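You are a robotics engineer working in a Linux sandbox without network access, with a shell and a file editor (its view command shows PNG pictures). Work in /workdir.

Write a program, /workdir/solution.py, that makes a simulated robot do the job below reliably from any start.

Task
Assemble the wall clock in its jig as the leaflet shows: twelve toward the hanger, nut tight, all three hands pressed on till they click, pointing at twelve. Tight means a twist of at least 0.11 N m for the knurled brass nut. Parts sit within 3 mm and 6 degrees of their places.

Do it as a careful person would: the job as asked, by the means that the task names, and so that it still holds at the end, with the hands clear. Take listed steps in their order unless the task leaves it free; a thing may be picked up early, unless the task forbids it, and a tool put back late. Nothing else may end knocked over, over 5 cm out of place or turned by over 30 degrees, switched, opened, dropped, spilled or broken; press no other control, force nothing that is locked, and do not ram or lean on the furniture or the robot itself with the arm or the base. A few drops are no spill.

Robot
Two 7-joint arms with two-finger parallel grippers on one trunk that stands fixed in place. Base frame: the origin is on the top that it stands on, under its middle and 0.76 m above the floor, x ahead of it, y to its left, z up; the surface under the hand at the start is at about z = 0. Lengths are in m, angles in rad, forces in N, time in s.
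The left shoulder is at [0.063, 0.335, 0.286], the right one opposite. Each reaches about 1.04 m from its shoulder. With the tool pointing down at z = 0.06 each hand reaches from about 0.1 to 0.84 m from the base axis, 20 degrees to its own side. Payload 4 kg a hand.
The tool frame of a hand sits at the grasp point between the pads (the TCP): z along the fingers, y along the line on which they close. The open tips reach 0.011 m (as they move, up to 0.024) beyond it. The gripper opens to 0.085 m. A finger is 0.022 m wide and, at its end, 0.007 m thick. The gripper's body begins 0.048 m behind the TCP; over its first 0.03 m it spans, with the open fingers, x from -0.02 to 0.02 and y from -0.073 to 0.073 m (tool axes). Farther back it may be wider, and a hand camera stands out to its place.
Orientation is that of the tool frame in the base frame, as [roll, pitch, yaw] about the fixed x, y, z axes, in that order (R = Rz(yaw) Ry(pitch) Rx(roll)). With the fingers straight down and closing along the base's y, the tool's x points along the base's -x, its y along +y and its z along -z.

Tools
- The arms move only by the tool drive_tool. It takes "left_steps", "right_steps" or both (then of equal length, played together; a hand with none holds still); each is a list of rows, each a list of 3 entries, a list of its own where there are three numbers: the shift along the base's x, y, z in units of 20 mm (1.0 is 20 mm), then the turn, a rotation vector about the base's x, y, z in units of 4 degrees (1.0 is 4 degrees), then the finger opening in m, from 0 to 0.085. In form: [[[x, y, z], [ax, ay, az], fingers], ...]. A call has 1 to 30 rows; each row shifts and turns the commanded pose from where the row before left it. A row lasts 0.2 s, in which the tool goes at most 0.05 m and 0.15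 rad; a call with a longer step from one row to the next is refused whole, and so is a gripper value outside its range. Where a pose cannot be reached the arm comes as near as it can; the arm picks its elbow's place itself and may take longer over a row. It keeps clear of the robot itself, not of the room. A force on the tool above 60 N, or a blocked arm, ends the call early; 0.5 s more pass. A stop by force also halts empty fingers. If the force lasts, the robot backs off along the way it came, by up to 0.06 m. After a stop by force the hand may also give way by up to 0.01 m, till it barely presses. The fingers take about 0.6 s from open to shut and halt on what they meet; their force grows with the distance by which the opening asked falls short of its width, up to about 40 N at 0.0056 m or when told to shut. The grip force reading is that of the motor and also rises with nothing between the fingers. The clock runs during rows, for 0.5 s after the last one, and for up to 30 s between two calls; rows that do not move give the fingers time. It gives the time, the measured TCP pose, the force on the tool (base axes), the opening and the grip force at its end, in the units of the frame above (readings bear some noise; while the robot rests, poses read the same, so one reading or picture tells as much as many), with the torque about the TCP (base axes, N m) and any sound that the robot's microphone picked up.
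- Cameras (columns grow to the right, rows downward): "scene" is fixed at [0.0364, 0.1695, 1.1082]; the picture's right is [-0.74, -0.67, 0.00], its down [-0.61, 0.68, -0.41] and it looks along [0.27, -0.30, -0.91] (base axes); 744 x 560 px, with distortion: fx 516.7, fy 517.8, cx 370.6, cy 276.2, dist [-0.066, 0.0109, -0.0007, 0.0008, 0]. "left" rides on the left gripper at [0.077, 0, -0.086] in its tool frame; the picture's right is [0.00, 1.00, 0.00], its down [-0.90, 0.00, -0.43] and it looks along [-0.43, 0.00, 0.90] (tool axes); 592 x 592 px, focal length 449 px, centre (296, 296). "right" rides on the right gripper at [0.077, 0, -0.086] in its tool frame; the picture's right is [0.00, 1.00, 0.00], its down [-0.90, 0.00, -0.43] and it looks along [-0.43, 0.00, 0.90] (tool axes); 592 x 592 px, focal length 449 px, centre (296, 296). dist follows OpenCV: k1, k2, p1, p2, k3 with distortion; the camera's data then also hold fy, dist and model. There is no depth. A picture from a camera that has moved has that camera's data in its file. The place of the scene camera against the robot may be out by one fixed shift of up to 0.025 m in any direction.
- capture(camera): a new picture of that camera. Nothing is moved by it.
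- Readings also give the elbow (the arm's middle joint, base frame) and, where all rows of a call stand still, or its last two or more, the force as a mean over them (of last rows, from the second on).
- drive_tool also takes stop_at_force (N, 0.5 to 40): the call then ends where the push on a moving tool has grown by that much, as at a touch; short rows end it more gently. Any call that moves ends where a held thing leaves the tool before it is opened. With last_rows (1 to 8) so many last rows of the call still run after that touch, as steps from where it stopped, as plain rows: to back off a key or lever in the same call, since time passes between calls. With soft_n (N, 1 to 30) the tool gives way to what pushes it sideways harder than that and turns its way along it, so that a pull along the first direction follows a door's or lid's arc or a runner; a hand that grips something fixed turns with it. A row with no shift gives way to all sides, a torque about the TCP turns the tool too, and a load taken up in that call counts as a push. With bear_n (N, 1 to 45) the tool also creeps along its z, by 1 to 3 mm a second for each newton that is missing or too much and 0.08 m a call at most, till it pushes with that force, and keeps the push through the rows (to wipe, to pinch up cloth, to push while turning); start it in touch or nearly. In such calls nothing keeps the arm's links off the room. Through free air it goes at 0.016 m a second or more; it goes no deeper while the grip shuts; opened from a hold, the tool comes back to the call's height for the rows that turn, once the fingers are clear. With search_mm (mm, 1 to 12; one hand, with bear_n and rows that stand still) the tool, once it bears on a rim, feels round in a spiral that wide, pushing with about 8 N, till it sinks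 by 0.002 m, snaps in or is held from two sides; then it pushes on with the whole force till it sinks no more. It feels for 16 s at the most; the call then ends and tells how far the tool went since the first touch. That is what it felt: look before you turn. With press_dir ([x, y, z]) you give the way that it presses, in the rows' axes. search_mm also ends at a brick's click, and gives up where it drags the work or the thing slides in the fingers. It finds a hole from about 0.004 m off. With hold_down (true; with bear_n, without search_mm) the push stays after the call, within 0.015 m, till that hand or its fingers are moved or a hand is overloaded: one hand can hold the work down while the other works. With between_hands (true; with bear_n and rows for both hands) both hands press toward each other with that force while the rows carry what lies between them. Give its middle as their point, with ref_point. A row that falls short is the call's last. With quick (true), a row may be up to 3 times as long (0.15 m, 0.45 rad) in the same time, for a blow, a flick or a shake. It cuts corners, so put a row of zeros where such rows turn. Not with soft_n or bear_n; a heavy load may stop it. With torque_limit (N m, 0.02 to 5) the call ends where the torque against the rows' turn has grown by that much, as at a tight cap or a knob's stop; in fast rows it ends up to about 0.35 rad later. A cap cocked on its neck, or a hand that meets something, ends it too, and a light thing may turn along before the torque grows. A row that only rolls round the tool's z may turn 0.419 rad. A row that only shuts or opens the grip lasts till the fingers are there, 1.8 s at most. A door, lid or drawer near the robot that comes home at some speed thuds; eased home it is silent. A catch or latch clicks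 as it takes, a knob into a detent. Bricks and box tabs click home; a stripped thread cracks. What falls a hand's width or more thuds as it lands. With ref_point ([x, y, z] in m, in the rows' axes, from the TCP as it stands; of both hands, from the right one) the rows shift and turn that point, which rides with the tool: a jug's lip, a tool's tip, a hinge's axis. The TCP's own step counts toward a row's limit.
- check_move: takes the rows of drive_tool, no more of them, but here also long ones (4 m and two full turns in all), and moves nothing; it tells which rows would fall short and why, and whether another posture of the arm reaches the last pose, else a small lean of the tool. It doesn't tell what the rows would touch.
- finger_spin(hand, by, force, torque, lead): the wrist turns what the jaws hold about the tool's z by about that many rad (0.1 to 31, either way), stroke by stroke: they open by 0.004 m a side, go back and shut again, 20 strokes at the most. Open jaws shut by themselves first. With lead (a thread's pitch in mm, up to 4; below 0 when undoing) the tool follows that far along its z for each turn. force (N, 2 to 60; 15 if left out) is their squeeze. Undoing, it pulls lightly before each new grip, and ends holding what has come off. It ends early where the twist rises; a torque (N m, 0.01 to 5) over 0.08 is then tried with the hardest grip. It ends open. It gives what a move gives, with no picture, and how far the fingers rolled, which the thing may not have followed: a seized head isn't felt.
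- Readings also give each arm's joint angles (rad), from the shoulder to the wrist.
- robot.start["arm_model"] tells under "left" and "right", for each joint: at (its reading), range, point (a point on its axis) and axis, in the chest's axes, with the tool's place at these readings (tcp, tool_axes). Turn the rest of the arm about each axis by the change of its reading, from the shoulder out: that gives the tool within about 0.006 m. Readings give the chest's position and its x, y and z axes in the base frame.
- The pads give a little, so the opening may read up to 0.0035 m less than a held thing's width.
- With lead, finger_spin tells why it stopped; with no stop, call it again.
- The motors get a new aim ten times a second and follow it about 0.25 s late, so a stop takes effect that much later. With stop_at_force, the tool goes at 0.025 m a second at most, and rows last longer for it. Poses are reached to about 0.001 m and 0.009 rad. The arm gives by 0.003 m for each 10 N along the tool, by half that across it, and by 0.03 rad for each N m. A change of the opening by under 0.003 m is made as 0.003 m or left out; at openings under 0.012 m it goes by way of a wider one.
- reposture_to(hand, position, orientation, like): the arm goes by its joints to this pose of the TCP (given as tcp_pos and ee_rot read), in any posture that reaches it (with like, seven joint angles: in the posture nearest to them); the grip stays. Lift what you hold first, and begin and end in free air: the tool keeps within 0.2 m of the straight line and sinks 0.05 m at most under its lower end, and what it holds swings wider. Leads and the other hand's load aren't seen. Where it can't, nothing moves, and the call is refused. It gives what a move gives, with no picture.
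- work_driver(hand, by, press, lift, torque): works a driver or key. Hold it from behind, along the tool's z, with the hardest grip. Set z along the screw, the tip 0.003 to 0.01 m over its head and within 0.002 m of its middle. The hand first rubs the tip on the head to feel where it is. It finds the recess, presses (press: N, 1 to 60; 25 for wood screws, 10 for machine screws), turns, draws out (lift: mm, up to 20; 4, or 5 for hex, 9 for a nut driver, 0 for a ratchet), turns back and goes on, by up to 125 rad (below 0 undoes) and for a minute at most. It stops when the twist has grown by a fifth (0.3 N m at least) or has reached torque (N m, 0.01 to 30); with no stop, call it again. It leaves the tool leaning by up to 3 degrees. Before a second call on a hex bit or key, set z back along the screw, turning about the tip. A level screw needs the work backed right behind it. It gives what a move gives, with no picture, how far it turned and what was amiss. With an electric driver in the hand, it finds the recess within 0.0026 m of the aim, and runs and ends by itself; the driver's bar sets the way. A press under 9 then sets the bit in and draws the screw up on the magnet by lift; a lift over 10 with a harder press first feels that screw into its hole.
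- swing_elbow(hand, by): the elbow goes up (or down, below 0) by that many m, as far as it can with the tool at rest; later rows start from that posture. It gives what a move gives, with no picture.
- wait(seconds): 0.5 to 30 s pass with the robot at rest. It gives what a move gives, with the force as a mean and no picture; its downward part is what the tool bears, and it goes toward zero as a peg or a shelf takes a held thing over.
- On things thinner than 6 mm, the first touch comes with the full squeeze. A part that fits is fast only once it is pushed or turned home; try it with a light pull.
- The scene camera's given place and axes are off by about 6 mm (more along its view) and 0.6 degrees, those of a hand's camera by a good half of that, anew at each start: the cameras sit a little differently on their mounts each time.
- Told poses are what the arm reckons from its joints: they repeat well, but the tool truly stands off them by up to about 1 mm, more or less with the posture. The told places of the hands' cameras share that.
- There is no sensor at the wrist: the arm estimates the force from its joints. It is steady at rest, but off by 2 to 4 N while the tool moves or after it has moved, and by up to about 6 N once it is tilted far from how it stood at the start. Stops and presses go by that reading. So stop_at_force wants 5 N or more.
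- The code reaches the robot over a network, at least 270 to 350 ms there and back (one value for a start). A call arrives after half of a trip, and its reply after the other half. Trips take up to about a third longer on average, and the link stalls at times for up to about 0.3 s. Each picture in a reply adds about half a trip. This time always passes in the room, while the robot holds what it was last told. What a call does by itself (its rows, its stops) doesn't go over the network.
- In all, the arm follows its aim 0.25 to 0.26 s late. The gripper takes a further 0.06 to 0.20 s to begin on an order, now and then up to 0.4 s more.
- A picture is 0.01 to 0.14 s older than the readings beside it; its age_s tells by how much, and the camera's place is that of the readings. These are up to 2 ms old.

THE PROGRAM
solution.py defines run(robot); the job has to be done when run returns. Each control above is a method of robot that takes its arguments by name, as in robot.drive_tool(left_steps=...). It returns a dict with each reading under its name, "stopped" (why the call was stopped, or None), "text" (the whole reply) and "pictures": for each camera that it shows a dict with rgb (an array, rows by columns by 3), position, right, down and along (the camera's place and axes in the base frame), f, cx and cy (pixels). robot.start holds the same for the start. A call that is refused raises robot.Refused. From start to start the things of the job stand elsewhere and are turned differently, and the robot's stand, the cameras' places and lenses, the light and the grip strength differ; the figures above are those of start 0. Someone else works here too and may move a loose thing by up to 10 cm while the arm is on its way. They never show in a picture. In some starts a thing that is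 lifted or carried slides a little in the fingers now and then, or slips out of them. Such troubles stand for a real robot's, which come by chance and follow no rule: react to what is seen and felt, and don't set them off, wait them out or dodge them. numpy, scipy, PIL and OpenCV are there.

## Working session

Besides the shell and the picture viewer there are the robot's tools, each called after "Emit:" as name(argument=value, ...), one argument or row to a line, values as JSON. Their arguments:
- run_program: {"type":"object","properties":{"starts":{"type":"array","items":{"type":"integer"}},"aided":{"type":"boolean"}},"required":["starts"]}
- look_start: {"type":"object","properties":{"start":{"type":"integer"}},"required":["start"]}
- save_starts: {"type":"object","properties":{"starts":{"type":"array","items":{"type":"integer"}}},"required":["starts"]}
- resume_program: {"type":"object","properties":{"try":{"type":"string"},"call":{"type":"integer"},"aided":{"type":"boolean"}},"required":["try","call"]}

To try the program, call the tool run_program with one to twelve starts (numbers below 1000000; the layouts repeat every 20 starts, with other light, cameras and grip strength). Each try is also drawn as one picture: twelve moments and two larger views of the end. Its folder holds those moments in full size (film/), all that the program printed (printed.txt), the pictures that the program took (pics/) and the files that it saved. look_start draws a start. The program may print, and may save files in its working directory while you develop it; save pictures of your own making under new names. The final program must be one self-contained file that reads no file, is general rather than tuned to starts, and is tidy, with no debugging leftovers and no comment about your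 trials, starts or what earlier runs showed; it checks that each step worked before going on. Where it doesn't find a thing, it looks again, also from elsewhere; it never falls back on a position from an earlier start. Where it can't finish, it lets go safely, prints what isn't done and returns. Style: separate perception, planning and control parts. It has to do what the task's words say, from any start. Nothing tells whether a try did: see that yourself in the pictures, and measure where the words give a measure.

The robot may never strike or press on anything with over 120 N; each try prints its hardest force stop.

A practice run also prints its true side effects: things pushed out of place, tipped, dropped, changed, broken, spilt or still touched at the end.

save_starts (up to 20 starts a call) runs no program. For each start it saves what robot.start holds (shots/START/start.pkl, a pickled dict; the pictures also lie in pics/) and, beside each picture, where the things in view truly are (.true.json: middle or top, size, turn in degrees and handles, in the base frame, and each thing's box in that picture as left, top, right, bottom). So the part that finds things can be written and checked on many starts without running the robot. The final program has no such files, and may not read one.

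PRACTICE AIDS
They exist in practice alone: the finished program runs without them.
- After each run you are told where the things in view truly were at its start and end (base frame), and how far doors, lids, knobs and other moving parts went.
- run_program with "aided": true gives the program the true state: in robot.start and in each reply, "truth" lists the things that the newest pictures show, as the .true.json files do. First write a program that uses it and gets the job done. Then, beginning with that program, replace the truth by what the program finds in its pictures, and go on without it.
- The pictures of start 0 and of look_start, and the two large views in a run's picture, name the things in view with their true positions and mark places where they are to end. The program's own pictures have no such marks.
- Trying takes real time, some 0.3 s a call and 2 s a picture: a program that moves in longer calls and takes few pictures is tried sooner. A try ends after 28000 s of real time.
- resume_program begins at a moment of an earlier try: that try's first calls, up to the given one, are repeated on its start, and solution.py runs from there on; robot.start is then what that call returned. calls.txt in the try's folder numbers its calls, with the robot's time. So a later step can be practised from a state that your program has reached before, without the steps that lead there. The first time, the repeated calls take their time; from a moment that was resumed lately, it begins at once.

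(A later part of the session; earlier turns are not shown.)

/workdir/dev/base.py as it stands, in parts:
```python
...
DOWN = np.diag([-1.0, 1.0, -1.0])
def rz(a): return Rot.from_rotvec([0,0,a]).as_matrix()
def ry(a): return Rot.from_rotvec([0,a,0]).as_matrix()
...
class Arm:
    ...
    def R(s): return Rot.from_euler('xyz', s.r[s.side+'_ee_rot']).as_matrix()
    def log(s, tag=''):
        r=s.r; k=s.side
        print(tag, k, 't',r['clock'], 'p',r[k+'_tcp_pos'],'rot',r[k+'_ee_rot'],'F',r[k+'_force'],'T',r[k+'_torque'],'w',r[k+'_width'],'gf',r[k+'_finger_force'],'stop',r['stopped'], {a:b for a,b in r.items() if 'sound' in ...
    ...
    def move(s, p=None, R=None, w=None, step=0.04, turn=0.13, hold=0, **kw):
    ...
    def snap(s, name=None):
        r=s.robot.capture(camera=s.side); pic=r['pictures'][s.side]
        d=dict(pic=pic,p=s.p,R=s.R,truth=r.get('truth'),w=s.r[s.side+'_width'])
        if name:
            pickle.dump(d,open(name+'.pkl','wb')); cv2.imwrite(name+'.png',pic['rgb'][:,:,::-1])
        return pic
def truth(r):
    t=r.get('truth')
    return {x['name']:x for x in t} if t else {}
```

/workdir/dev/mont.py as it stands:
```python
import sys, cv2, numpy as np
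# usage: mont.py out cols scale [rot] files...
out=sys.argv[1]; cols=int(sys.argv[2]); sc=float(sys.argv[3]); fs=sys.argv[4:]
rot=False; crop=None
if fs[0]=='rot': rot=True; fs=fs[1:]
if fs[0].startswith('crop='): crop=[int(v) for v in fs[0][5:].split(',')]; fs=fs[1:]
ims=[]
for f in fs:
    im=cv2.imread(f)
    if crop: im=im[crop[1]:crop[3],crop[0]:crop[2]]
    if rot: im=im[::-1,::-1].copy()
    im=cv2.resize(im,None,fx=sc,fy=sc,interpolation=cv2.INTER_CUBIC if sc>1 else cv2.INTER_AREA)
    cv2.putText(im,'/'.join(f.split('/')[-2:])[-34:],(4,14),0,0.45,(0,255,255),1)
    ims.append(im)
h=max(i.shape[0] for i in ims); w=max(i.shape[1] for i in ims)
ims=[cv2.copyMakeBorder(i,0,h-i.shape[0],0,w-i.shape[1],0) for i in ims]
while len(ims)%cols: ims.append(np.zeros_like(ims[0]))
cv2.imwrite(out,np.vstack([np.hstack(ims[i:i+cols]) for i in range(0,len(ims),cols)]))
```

View /workdir/view/a.png

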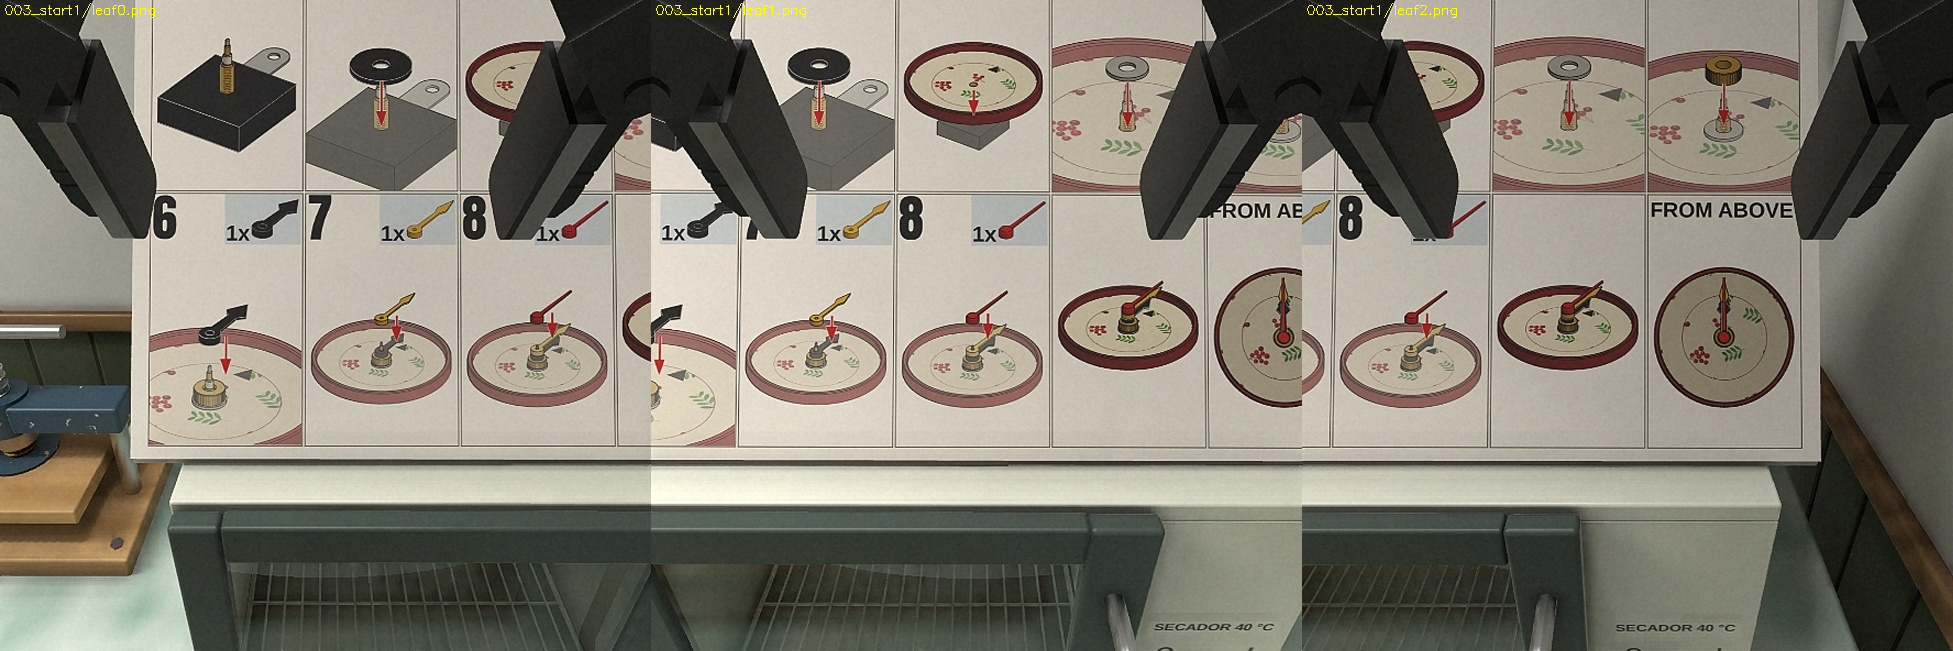

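View /workdir/view/b.png

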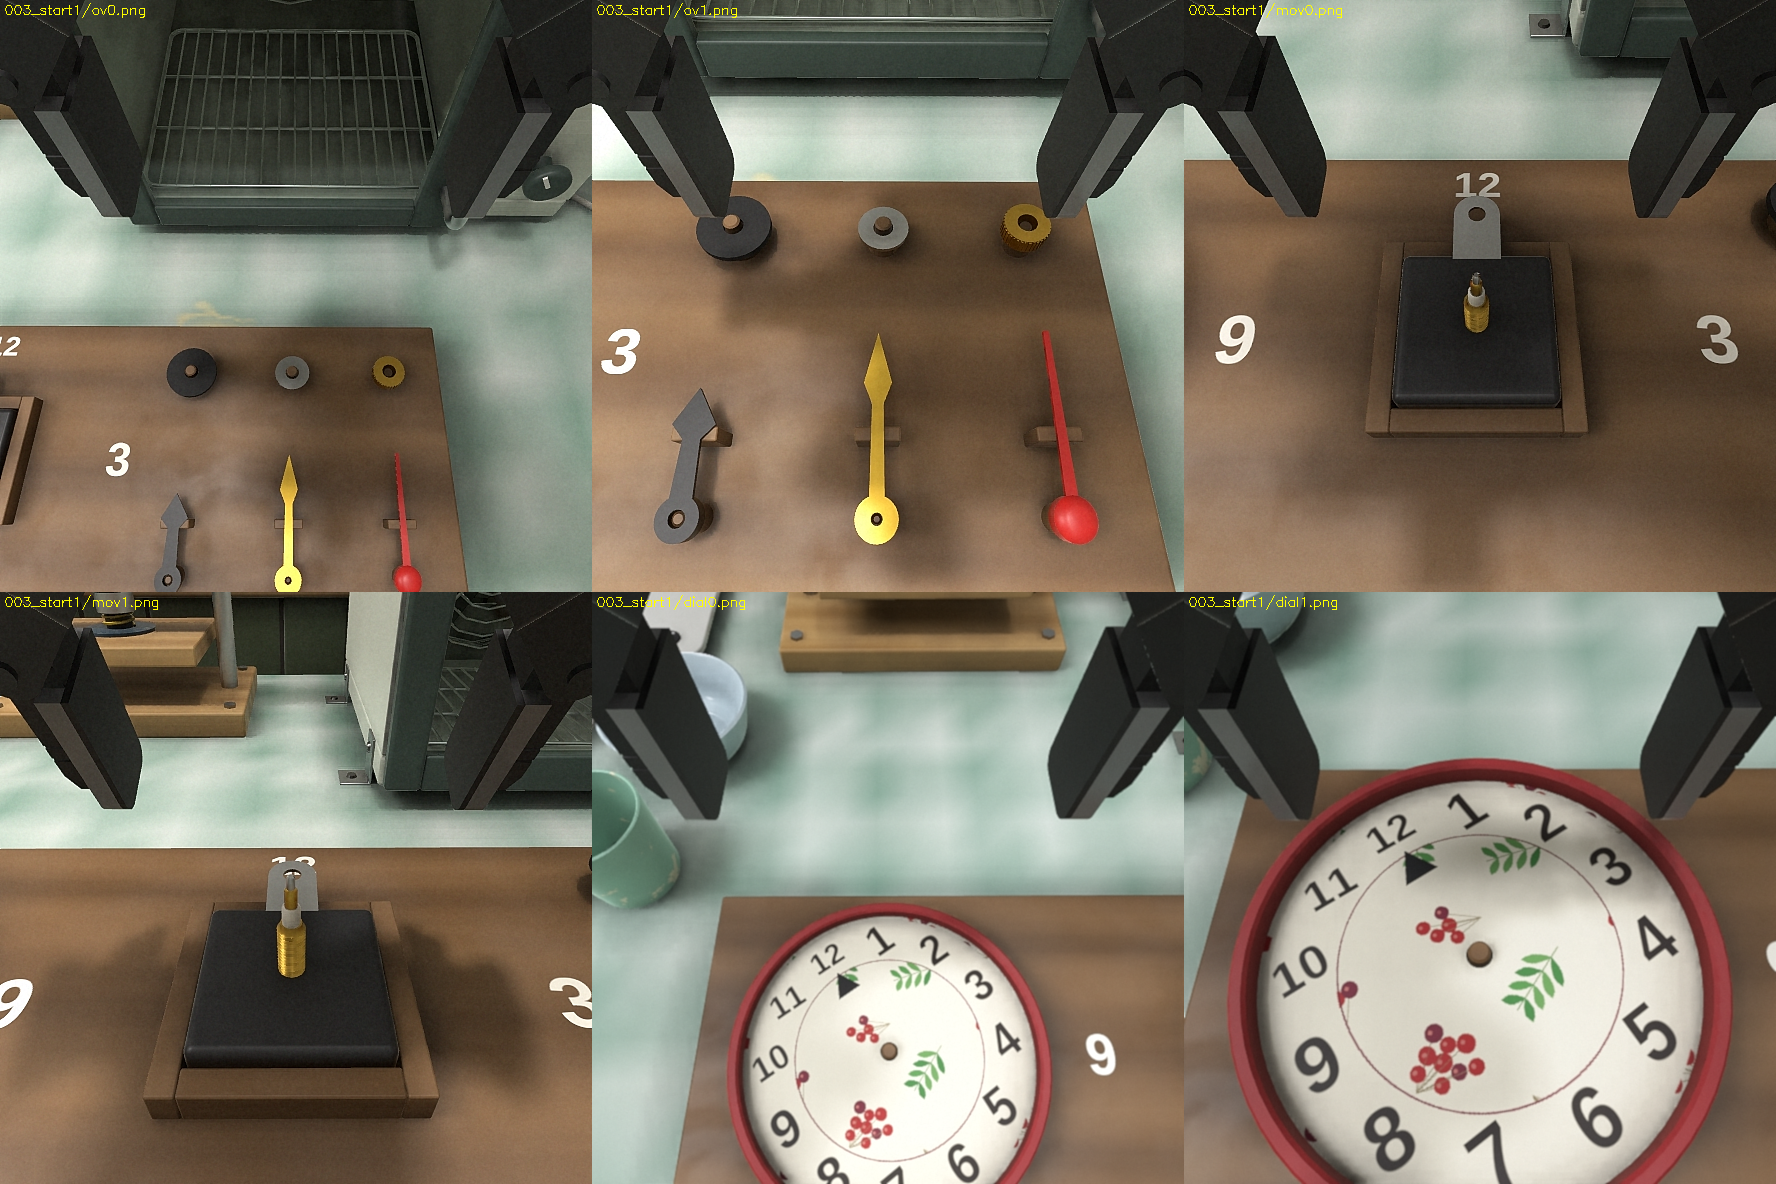

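View /workdir/view/c.png

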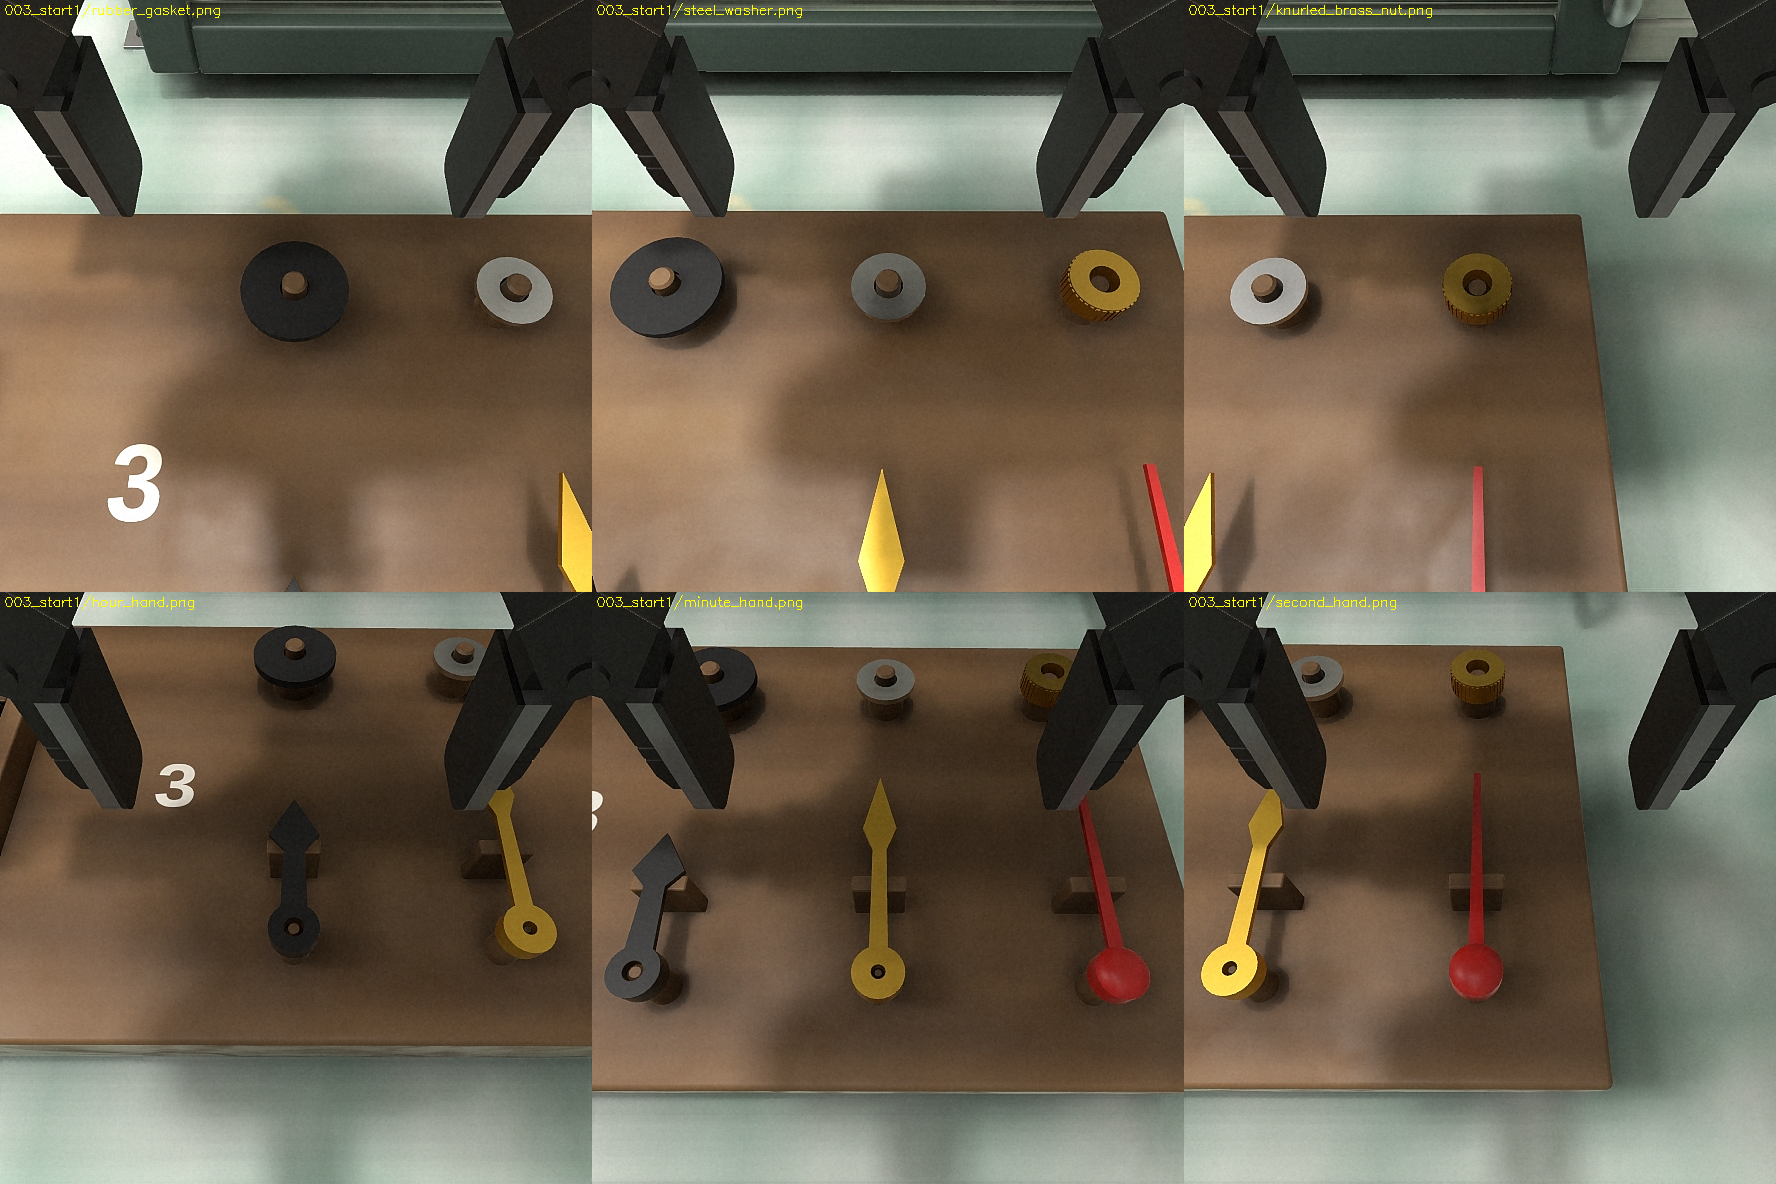

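```bash
cd /workdir; python3 -c "
import pickle,numpy as np
from scipy.spatial.transform import Rotation as Rot
np.set_printoptions(precision=4,suppress=True,linewidth=200)
for i in range(20):
    d=pickle.load(open(f'shots/{i}/start.pkl','rb'))
    for s in ['left','right']:
        p=d['pictures'][s]; R=Rot.from_euler('xyz',d[s+'_ee_rot']).as_matrix()
        print(i,s,R.T@(p['position']-d[s+'_tcp_pos']),R.T@p['along'],p['f'],p['cx'],p['cy'],p.get('dist'),p['rgb'].shape, d[s+'_joint angles'])
"; python3 dev/mont.py view/a.png 5 0.66 shots/{0,1,2,3,4,5,6,7,8,9,10,11,12,13,14,15,16,17,18,19}/pics/000_right.png
```

```text
0 left [ 0.0776  0.0012 -0.0865] [-0.4305  0.0005  0.9027] 449.3 296.0 296.0 None (592, 592, 3) [0.576, 0.421, -0.058, 1.094, 0.028, 1.628, 2.519]
0 right [ 0.0769  0.0005 -0.0864] [-0.4296 -0.0002  0.903 ] 449.3 296.0 296.0 None (592, 592, 3) [-2.246, -0.71, -1.243, 1.532, -0.689, 1.812, -2.236]
1 left [ 0.0762  0.0013 -0.0864] [-0.4302  0.0009  0.9028] 449.3 296.0 296.0 None (592, 592, 3) [0.195, 0.068, -0.396, 1.541, 0.028, 1.536, 2.552]
1 right [ 0.0766  0.0007 -0.0863] [-0.4309 -0.0007  0.9024] 449.3 296.0 296.0 None (592, 592, 3) [0.504, -0.047, 0.03, 1.66, 0.003, 1.529, 2.665]
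2 left [ 0.0757  0.0009 -0.0862] [-0.4298  0.0001  0.9029] 449.3 296.0 296.0 None (592, 592, 3) [0.243, 0.086, -0.367, 1.538, 0.031, 1.524, 2.534]
2 right [ 0.0764  0.0002 -0.0863] [-0.4295 -0.0008  0.9031] 449.3 296.0 296.0 None (592, 592, 3) [-0.44, 0.204, -0.92, 1.532, 0.166, 1.484, 2.656]
3 left [ 0.0782  0.001  -0.086 ] [-0.4316 -0.0008  0.902 ] 449.3 296.0 296.0 None (592, 592, 3) [0.272, 0.4, -0.431, 1.353, 0.164, 1.424, 2.445]
3 right [ 0.0773  0.0001 -0.0866] [-0.4315 -0.002   0.9021] 449.3 296.0 296.0 None (592, 592, 3) [0.593, 0.302, 1.066, 1.499, -0.264, 1.496, -2.667]
4 left [ 0.0777 -0.0005 -0.0863] [-0.4306 -0.0011  0.9026] 449.3 296.0 296.0 None (592, 592, 3) [0.099, 0.312, -0.504, 1.454, 0.154, 1.41, 2.534]
4 right [ 0.0772  0.     -0.0869] [-0.4297 -0.0006  0.903 ] 449.3 296.0 296.0 None (592, 592, 3) [-0.148, 0.321, -0.782, 1.518, 0.229, 1.396, 2.494]
5 left [ 0.0782 -0.0003 -0.0866] [-0.4312 -0.0012  0.9023] 449.3 296.0 296.0 None (592, 592, 3) [-0.052, 0.202, -0.52, 1.499, 0.101, 1.464, 2.67]
5 right [ 0.0775  0.0001 -0.0866] [-0.4316 -0.0004  0.9021] 449.3 296.0 296.0 None (592, 592, 3) [-0.143, 0.325, -0.778, 1.515, 0.229, 1.396, 2.491]
6 left [ 0.0774 -0.0009 -0.0861] [-0.4309 -0.0018  0.9024] 449.3 296.0 296.0 None (592, 592, 3) [0.003, 0.295, -0.606, 1.403, 0.166, 1.496, 2.539]
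6 right [ 0.0772 -0.0005 -0.0866] [-0.431  -0.0003  0.9024] 449.3 296.0 296.0 None (592, 592, 3) [-0.192, 0.332, -0.805, 1.623, 0.248, 1.29, 2.489]
7 left [ 0.0768 -0.0011 -0.0864] [-0.4289  0.0002  0.9033] 449.3 296.0 296.0 None (592, 592, 3) [0.414, 0.192, -0.307, 1.464, 0.058, 1.494, 2.424]
7 right [ 0.077  -0.0007 -0.0864] [-0.4304  0.0013  0.9027] 449.3 296.0 296.0 None (592, 592, 3) [-0.361, 0.356, -1.007, 1.637, 0.309, 1.319, 2.447]
8 left [ 0.0756  0.0007 -0.0863] [-0.4301  0.0009  0.9028] 449.3 296.0 296.0 None (592, 592, 3) [-0.309, 0.391, -1.07, 1.452, 0.34, 1.497, 2.388]
8 right [ 0.0761  0.     -0.0866] [-0.4299  0.0018  0.9029] 449.3 296.0 296.0 None (592, 592, 3) [-0.332, 0.265, -0.887, 1.564, 0.208, 1.408, 2.569]
9 left [ 0.0781 -0.001  -0.0863] [-0.4308 -0.0008  0.9024] 449.3 296.0 296.0 None (592, 592, 3) [0.321, 0.159, -0.379, 1.44, 0.059, 1.555, 2.447]
9 right [ 0.0775 -0.     -0.0865] [-0.4311 -0.0009  0.9023] 449.3 296.0 296.0 None (592, 592, 3) [-0.208, 0.318, -0.801, 1.625, 0.236, 1.297, 2.51]
10 left [ 0.0757  0.0004 -0.0862] [-0.4302  0.0005  0.9028] 449.3 296.0 296.0 None (592, 592, 3) [0.319, 0.187, -0.405, 1.51, 0.073, 1.461, 2.416]
10 right [ 0.0762 -0.     -0.0865] [-0.4297  0.0011  0.903 ] 449.3 296.0 296.0 None (592, 592, 3) [-2.244, -0.756, -1.319, 1.77, -0.728, 1.593, -2.149]
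11 left [ 0.0775  0.0014 -0.0861] [-0.4297  0.0008  0.903 ] 449.3 296.0 296.0 None (592, 592, 3) [0.033, 0.37, -0.63, 1.527, 0.222, 1.318, 2.456]
11 right [ 0.0769  0.0005 -0.0866] [-0.4297  0.0009  0.9029] 449.3 296.0 296.0 None (592, 592, 3) [-0.386, 0.248, -0.948, 1.454, 0.201, 1.541, 2.59]
12 left [ 0.0783  0.0005 -0.086 ] [-0.4302  0.0006  0.9027] 449.3 296.0 296.0 None (592, 592, 3) [0.234, 0.374, -0.426, 1.422, 0.154, 1.377, 2.48]
12 right [ 0.0773  0.0005 -0.0865] [-0.4296  0.0006  0.903 ] 449.3 296.0 296.0 None (592, 592, 3) [-0.789, 0.309, -1.347, 1.682, 0.305, 1.395, 2.538]
13 left [ 0.0756  0.0014 -0.0861] [-0.4298 -0.0019  0.9029] 449.3 296.0 296.0 None (592, 592, 3) [0.415, 0.668, -0.319, 0.913, 0.195, 1.585, 2.477]
13 right [ 0.0763  0.0002 -0.0866] [-0.4296 -0.0001  0.903 ] 449.3 296.0 296.0 None (592, 592, 3) [0.469, 0.346, 0.962, 1.635, -0.293, 1.311, -2.602]
14 left [ 0.0772 -0.0015 -0.0862] [-0.4294  0.0001  0.9031] 449.3 296.0 296.0 None (592, 592, 3) [0.33, 0.166, -0.374, 1.473, 0.061, 1.513, 2.44]
14 right [ 0.0771 -0.0005 -0.0864] [-0.4297  0.0007  0.9029] 449.3 296.0 296.0 None (592, 592, 3) [-0.37, 0.332, -1.011, 1.566, 0.283, 1.401, 2.475]
15 left [ 0.076  -0.0013 -0.0864] [-0.4304  0.001   0.9027] 449.3 296.0 296.0 None (592, 592, 3) [-0.148, 0.342, -0.843, 1.414, 0.255, 1.496, 2.457]
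15 right [ 0.0765 -0.0006 -0.0866] [-0.4301  0.0001  0.9027] 449.3 296.0 296.0 None (592, 592, 3) [0.194, 0.113, -0.45, 1.52, 0.049, 1.518, 2.496]
16 left [ 0.0778 -0.0006 -0.0862] [-0.4302  0.001   0.9028] 449.3 296.0 296.0 None (592, 592, 3) [-0.096, 0.218, -0.572, 1.583, 0.12, 1.372, 2.651]
16 right [ 0.0771 -0.0001 -0.0865] [-0.43   -0.      0.9029] 449.3 296.0 296.0 None (592, 592, 3) [-0.374, 0.262, -0.88, 1.7, 0.209, 1.278, 2.592]
17 left [ 0.0756  0.0008 -0.0862] [-0.4314 -0.0002  0.9021] 449.3 296.0 296.0 None (592, 592, 3) [-0.054, 0.358, -0.742, 1.464, 0.241, 1.414, 2.449]
17 right [ 0.0761  0.0002 -0.0864] [-0.431   0.0014  0.9024] 449.3 296.0 296.0 None (592, 592, 3) [-0.253, 0.3, -0.833, 1.614, 0.23, 1.328, 2.531]
18 left [ 0.076  -0.0013 -0.0866] [-0.4318  0.0007  0.9019] 449.3 296.0 296.0 None (592, 592, 3) [-0.15, 0.312, -0.798, 1.431, 0.222, 1.492, 2.501]
18 right [ 0.0763 -0.0006 -0.0867] [-0.4317  0.0005  0.902 ] 449.3 296.0 296.0 None (592, 592, 3) [-0.408, 0.318, -1.045, 1.539, 0.278, 1.443, 2.494]
19 left [ 0.0774 -0.0015 -0.0864] [-0.431   0.0014  0.9023] 449.3 296.0 296.0 None (592, 592, 3) [0.199, 0.089, -0.415, 1.518, 0.035, 1.543, 2.527]
19 right [ 0.0772 -0.0004 -0.0866] [-0.4315  0.0018  0.9021] 449.3 296.0 296.0 None (592, 592, 3) [0.518, -0.023, 0.024, 1.653, 0.0, 1.51, 2.648]
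```

View /workdir/view/a.png

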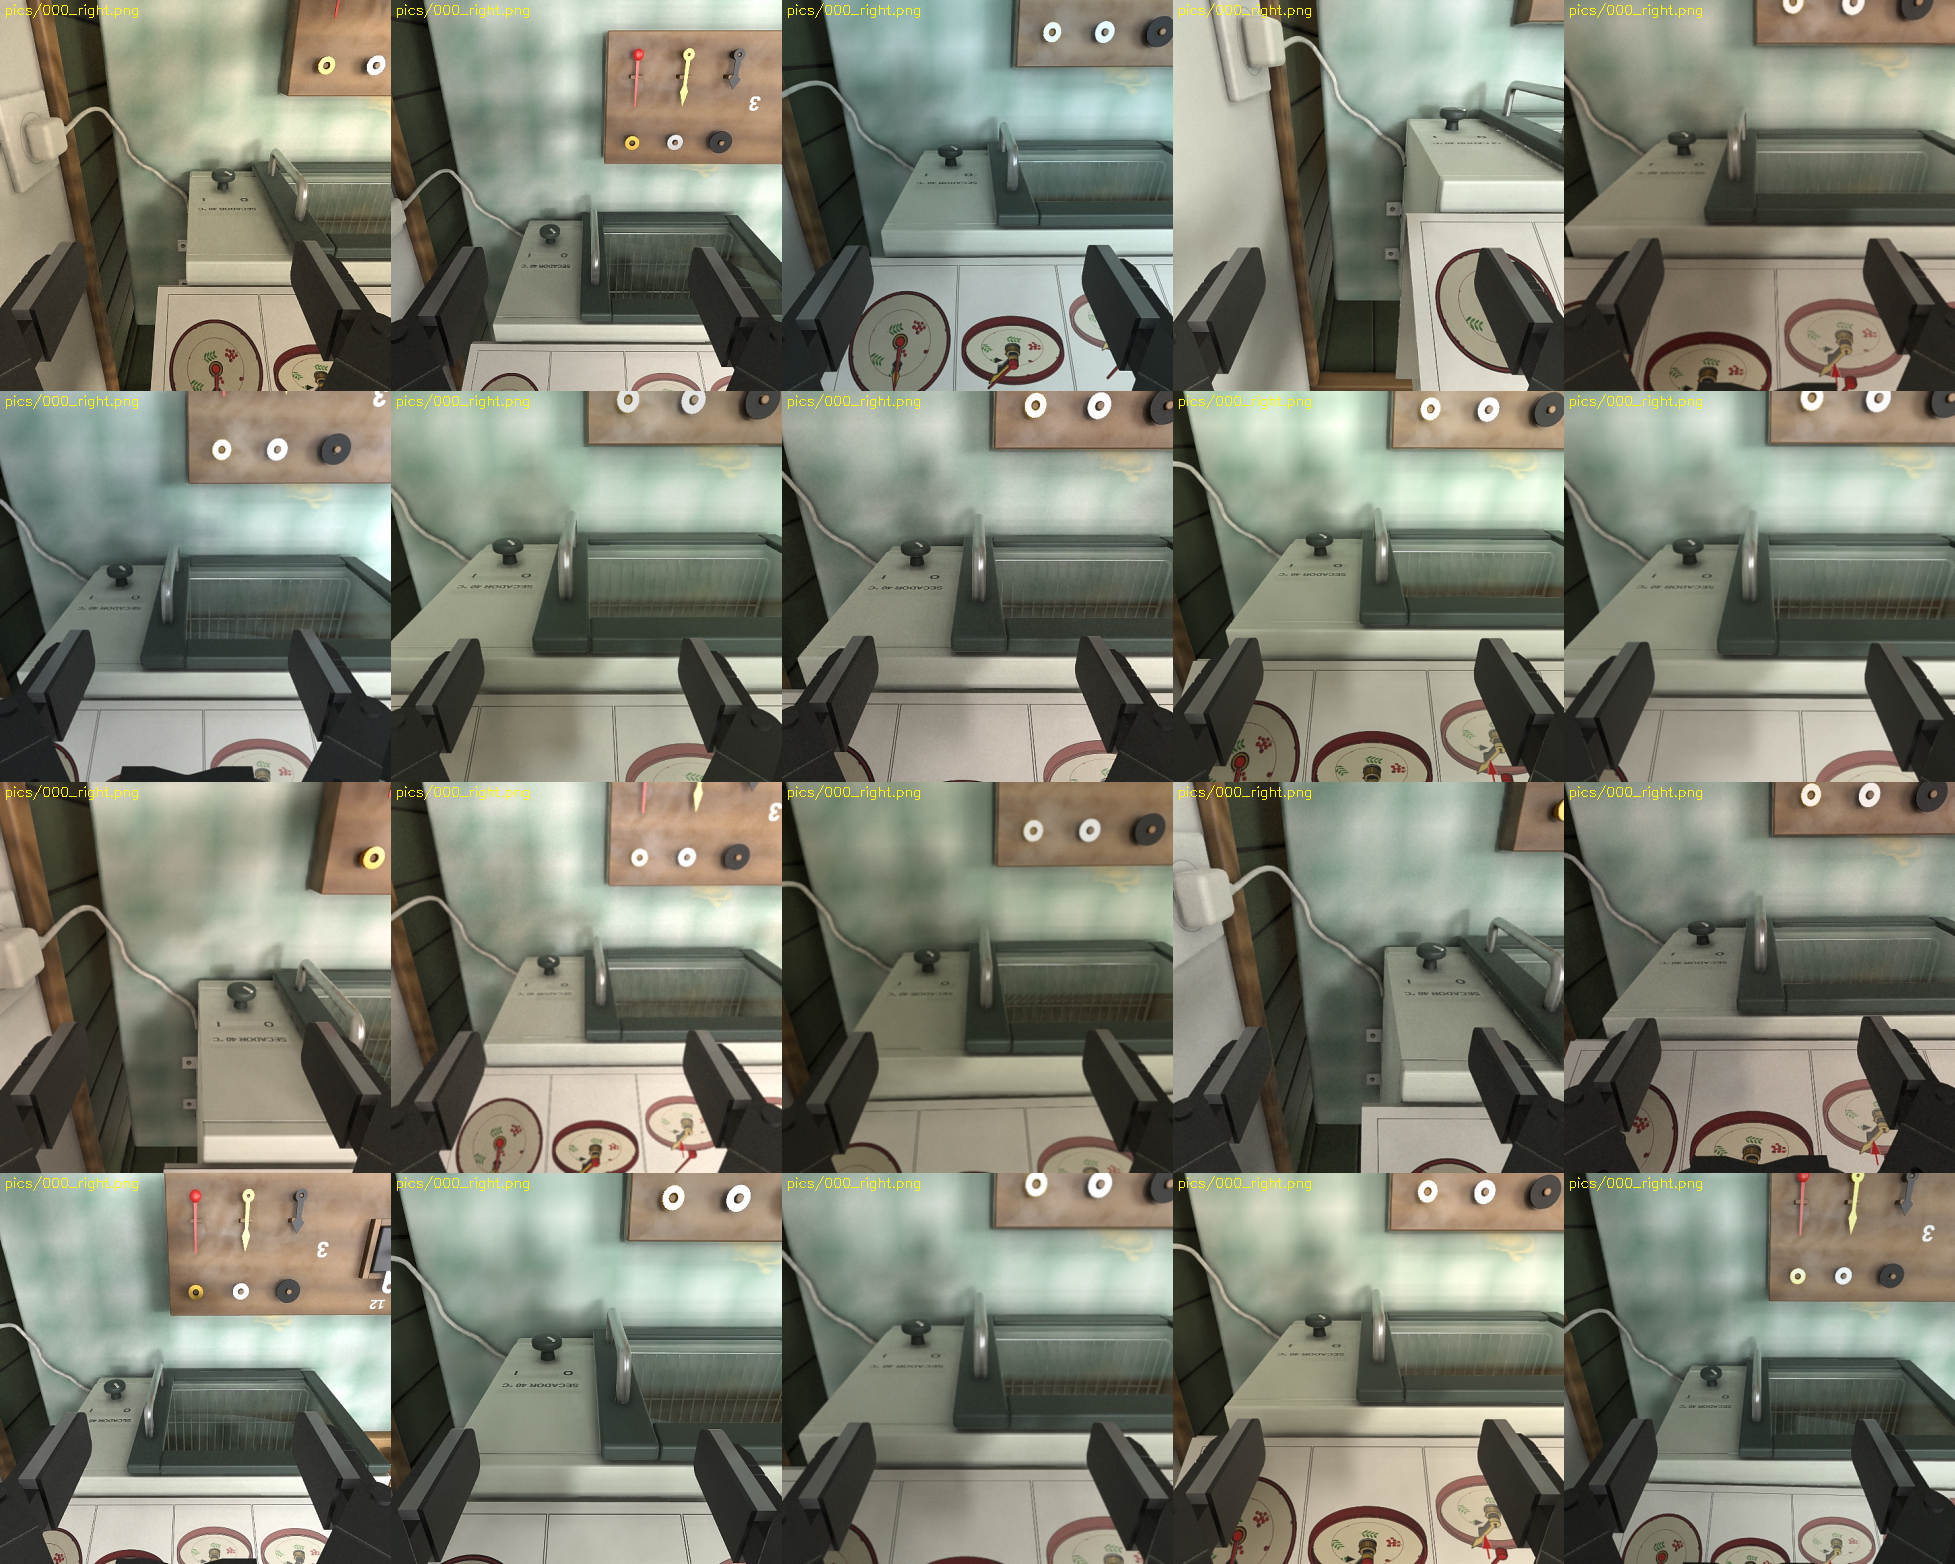

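```bash
cd /workdir; cat dev/base.py > solution.py; cat >> solution.py <<'EOF'
CAM=np.array([0.077,0,-0.086]); CA=np.arcsin(0.4305)
def campose(target, dist, yaw, elev):
    """TCP pose so that camera looks at target from dist, heading yaw, elev = angle below the horizontal"""
    R=rz(np.radians(yaw))@ry(-(np.pi/2-np.radians(elev)-CA))@DOWN
    along=R@np.array([-np.sin(CA),0,np.cos(CA)])
    return np.array(target)-dist*along-R@CAM, R
def run(robot):
    T=truth(robot.start)
    L=Arm(robot,'left'); A=Arm(robot,'right')
    B=np.array(T['clock work board']['centre']); B[2]=0
    L.move([0.3,0.45,0.35],DOWN)
    k=0
    def go(p,R,name):
        print(name,np.round(p,3))
        A.move(p,R,hold=1); A.log(name); A.snap(name)
    tg=B+[0,-0.02,0.05]
    for yaw,el,d in [(0,64.5,0.25),(0,64.5,0.19),(-40,64.5,0.2),(-80,64.5,0.2),(-40,85,0.22),(0,90,0.22),(40,85,0.22),(80,64.5,0.2),(40,64.5,0.2),(0,45,0.2),(45,45,0.2),(90,45,0.2),(90,64.5,0.28)]:
        p,R=campose(tg,d,yaw,el); go(p,R,f'cal{k:02d}'); k+=1
    p,R=campose(B+[0,0,0.08],0.15,90,30); go(p,R,'shaft30')
    p,R=campose(B+[0,0,0.085],0.12,90,12); A.move(p+[0,0,0.05],R); go(p,R,'shaft12')
    p,R=campose(B+[0,0,0.088],0.065,90,12); go(p,R,'shaft12n')
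    p,R=campose(B+[0,0.13,0.08],0.1,90,20); A.move(A.p+[0,0,0.08]); A.move(p+[0,0,0.08],R); go(p,R,'dial20')
    A.move(A.p+[0,0,0.08])
    for nm,off in [('gasket',[0.052,-0.135]),('washer',[0.052,-0.2]),('nut',[0.052,-0.262]),('hour',[-0.05,-0.135]),('minute',[-0.05,-0.2]),('second',[-0.05,-0.262])]:
        p,R=campose(B+[off[0],off[1],0.075],0.07,60,18); A.move(p+[0,0,0.04],R); go(p,R,'side_'+nm); A.move(A.p+[0,0,0.04])
    A.move([B[0]+0.03,B[1]+0.1,0.25],DOWN)
    A.move([B[0]+0.0,B[1]+0.2,0.1],DOWN)
    for w in [0.085,0.07,0.05,0.04,0.03,0.02,0.014,0.005,0.0]:
        A.move(w=w,hold=4); A.log(); A.snap(f'fing{int(w*1000):02d}')
EOF
```

```text
(no output)
```

Emit:
run_program(
  starts=[1],
  aided=true,
)

```text
start 1: the program ran to its end; ended at 104 s after 83 calls; force stops 0; side effects: none; picture: runs/004_start1/film.png
truly, at the start (base frame, m): rubber gasket middle [0.357, -0.005, 0.054], turned -90.0 degrees; berry clock dial middle [0.305, 0.33, 0.057], turned -55.0 degrees; steel washer middle [0.357, -0.07, 0.053], turned -90.0 degrees; knurled brass nut middle [0.357, -0.132, 0.054], turned -90.0 degrees; hour hand middle [0.26, -0.005, 0.057], turned -90.0 degrees; minute hand middle [0.271, -0.069, 0.057], turned -90.0 degrees; second hand middle [0.271, -0.132, 0.058], turned -90.0 degrees; leaflet middle [0.63, -0.115, 0.373], turned -90.0 degrees; drying box door middle [0.501, -0.076, 0.127], turned to 0.0 degrees (shut 0.0, open 110.0); clock movement middle [0.318, 0.13, 0.066], turned -90.0 degrees; drying box plug middle [0.42, -0.448, 0.16], turned 180.0 degrees; drying box knob middle [0.494, -0.254, 0.08], turned to -35.0 degrees (shut -35.0, open 35.0); clock work board middle [0.305, 0.13, 0.03], turned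 -90.0 degrees; drying box cord middle [0.471, -0.39, 0.031]
truly, at the end (base frame, m): rubber gasket middle [0.357, -0.005, 0.054], turned -90.0 degrees; berry clock dial middle [0.305, 0.33, 0.057], turned -55.0 degrees; steel washer middle [0.357, -0.07, 0.053], turned -90.0 degrees; knurled brass nut middle [0.357, -0.132, 0.054], turned -90.0 degrees; hour hand middle [0.26, -0.005, 0.057], turned -90.0 degrees; minute hand middle [0.271, -0.069, 0.057], turned -90.0 degrees; clock movement middle [0.318, 0.13, 0.066], turned -90.0 degrees; clock work board middle [0.305, 0.13, 0.03], turned -90.0 degrees; mixing cup middle [0.432, 0.508, 0.035], turned -90.0 degrees; paint cup middle [0.42, 0.6, 0.03], turned -90.0 degrees; bead bowl middle [0.55, 0.49, 0.023], turned -90.0 degrees; bead jar lid middle [0.57, 0.61, 0.087], turned -90.0 degrees; bead jar middle [0.57, 0.61, 0.045], turned -90.0 degrees; kitchen scale tare button middle [0.659, 0.525, 0.019], slid to -0.0 (shut 0.0, open 0.002); press ram middle [0.72, 0.3, 0.101], slid to 0.0 (shut 0.0, open 0.036); press plate middle [0.72, 0.3, 0.069], slid to -0.0 (shut 0.0, open 0.014)
truly, parts that move: drying box door turns from 0 (shut) to 110 (open) degrees: 0 at the start, 0 to 0 on the way, 0 at the end; drying box knob turns from -35 (shut) to 35 (open) degrees: -35 at the start, -35 to -35 on the way, -35 at the end; press ram slides from 0 (shut) to 36 (open) mm: 0 at the start, 0 to 0 on the way, 0 at the end; press plate slides from 0 (shut) to 14 (open) mm: -0 at the start, -0 to -0 on the way, -0 at the end; press screw turns from 0 (shut) to 1620 (open) degrees: 0 at the start, 0 to 0 on the way, 0 at the end; kitchen scale tare button slides from 0 (shut) to 2 (open) mm: -0 at the start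, -0 to -0 on the way, -0 at the end
 0.0379, 0.093] rot [-3.14, 0.808, -2.089] F [0.9, 0.4, 2.7] T [-0.26, 0.16, 0.32] w 0.0853 gf 0.1 stop None {}
side_washer [ 0.381 -0.028  0.093]
side_washer right t 59.5 p [0.3689, 0.02, 0.1284] rot [-3.104, 0.808, -2.018] F [0.0, -0.1, 2.0] T [-0.3, 0.03, 0.25] w 0.0853 gf 0.0 stop stopped in row 2 (right hand): the arm was blocked (upper arm on something outside); the commanded pose is now the measured one {}
side_nut [ 0.381 -0.09   0.093]
side_nut right t 63.5 p [0.3492, 0.0216, 0.1418] rot [-3.1, 0.807, -1.963] F [2.0, -1.4, 1.9] T [-0.1, 0.26, 0.47] w 0.0853 gf 0.0 stop stopped in row 2 (right hand): the arm was blocked (upper arm on something outside); the commanded pose is now the measured one {}
side_hour [0.279 0.037 0.093]
side_hour right t 67.5 p [0.3118, 0.034, 0.14] rot [-3.133, 0.803, -2.028] F [-0.1, 0.1, 3.5] T [-0.38, 0.09, 0.23] w 0.0853 gf 0.0 stop None {}
side_minute [ 0.279 -0.028  0.093]
side_minute right t 71.4 p [0.3053, 0.0214, 0.1689] rot [-3.138, 0.796, -2.044] F [2.2, 0.7, 1.8] T [-0.29, 0.22, 0.35] w 0.0853 gf 0.1 stop None {}
side_second [ 0.279 -0.09   0.093]
side_second right t 75.3 p [0.3027, 0.0021, 0.1959] rot [-3.136, 0.784, -2.052] F [2.6, 0.6, 2.7] T [-0.39, 0.29, 0.4] w 0.0853 gf 0.0 stop None {}
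 right t 83.7 p [0.3058, 0.3296, 0.1007] rot [3.136, 0.002, -3.136] F [-0.5, 1.1, 1.7] T [-0.04, -0.3, 0.13] w 0.0853 gf 0.2 stop None {}
 right t 86.4 p [0.3057, 0.3295, 0.1006] rot [3.136, 0.002, -3.136] F [-0.5, 1.2, 1.6] T [-0.04, -0.29, 0.13] w 0.0699 gf 0.0 stop None {}
 right t 89.0 p [0.3058, 0.3295, 0.1006] rot [3.136, 0.002, -3.136] F [-0.5, 1.2, 1.7] T [-0.04, -0.3, 0.14] w 0.0499 gf 0.2 stop None {}
 right t 91.5 p [0.3057, 0.3295, 0.1005] rot [3.136, 0.002, -3.136] F [-0.5, 1.2, 1.7] T [-0.05, -0.29, 0.13] w 0.04 gf 0.1 stop None {}
 right t 94.0 p [0.3057, 0.3295, 0.1005] rot [3.136, 0.002, -3.136] F [-0.5, 1.2, 1.7] T [-0.05, -0.27, 0.13] w 0.0299 gf 0.1 stop None {}
 right t 96.4 p [0.3057, 0.3295, 0.1005] rot [3.136, 0.002, -3.136] F [-0.5, 1.2, 1.7] T [-0.05, -0.28, 0.12] w 0.02 gf 0.0 stop None {}
 right t 98.9 p [0.3057, 0.3296, 0.1004] rot [3.136, 0.002, -3.136] F [-0.6, 1.2, 1.7] T [-0.04, -0.3, 0.13] w 0.014 gf 0.0 stop None {}
 right t 101.4 p [0.3057, 0.3296, 0.1004] rot [3.136, 0.002, -3.136] F [-0.6, 1.2, 1.7] T [-0.05, -0.29, 0.12] w 0.0039 gf 0.0 stop None {}
 right t 103.8 p [0.3057, 0.3296, 0.1004] rot [3.136, 0.002, -3.136] F [-0.6, 1.2, 1.7] T [-0.05, -0.3, 0.14] w 0.0 gf 18.5 stop None {}
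```

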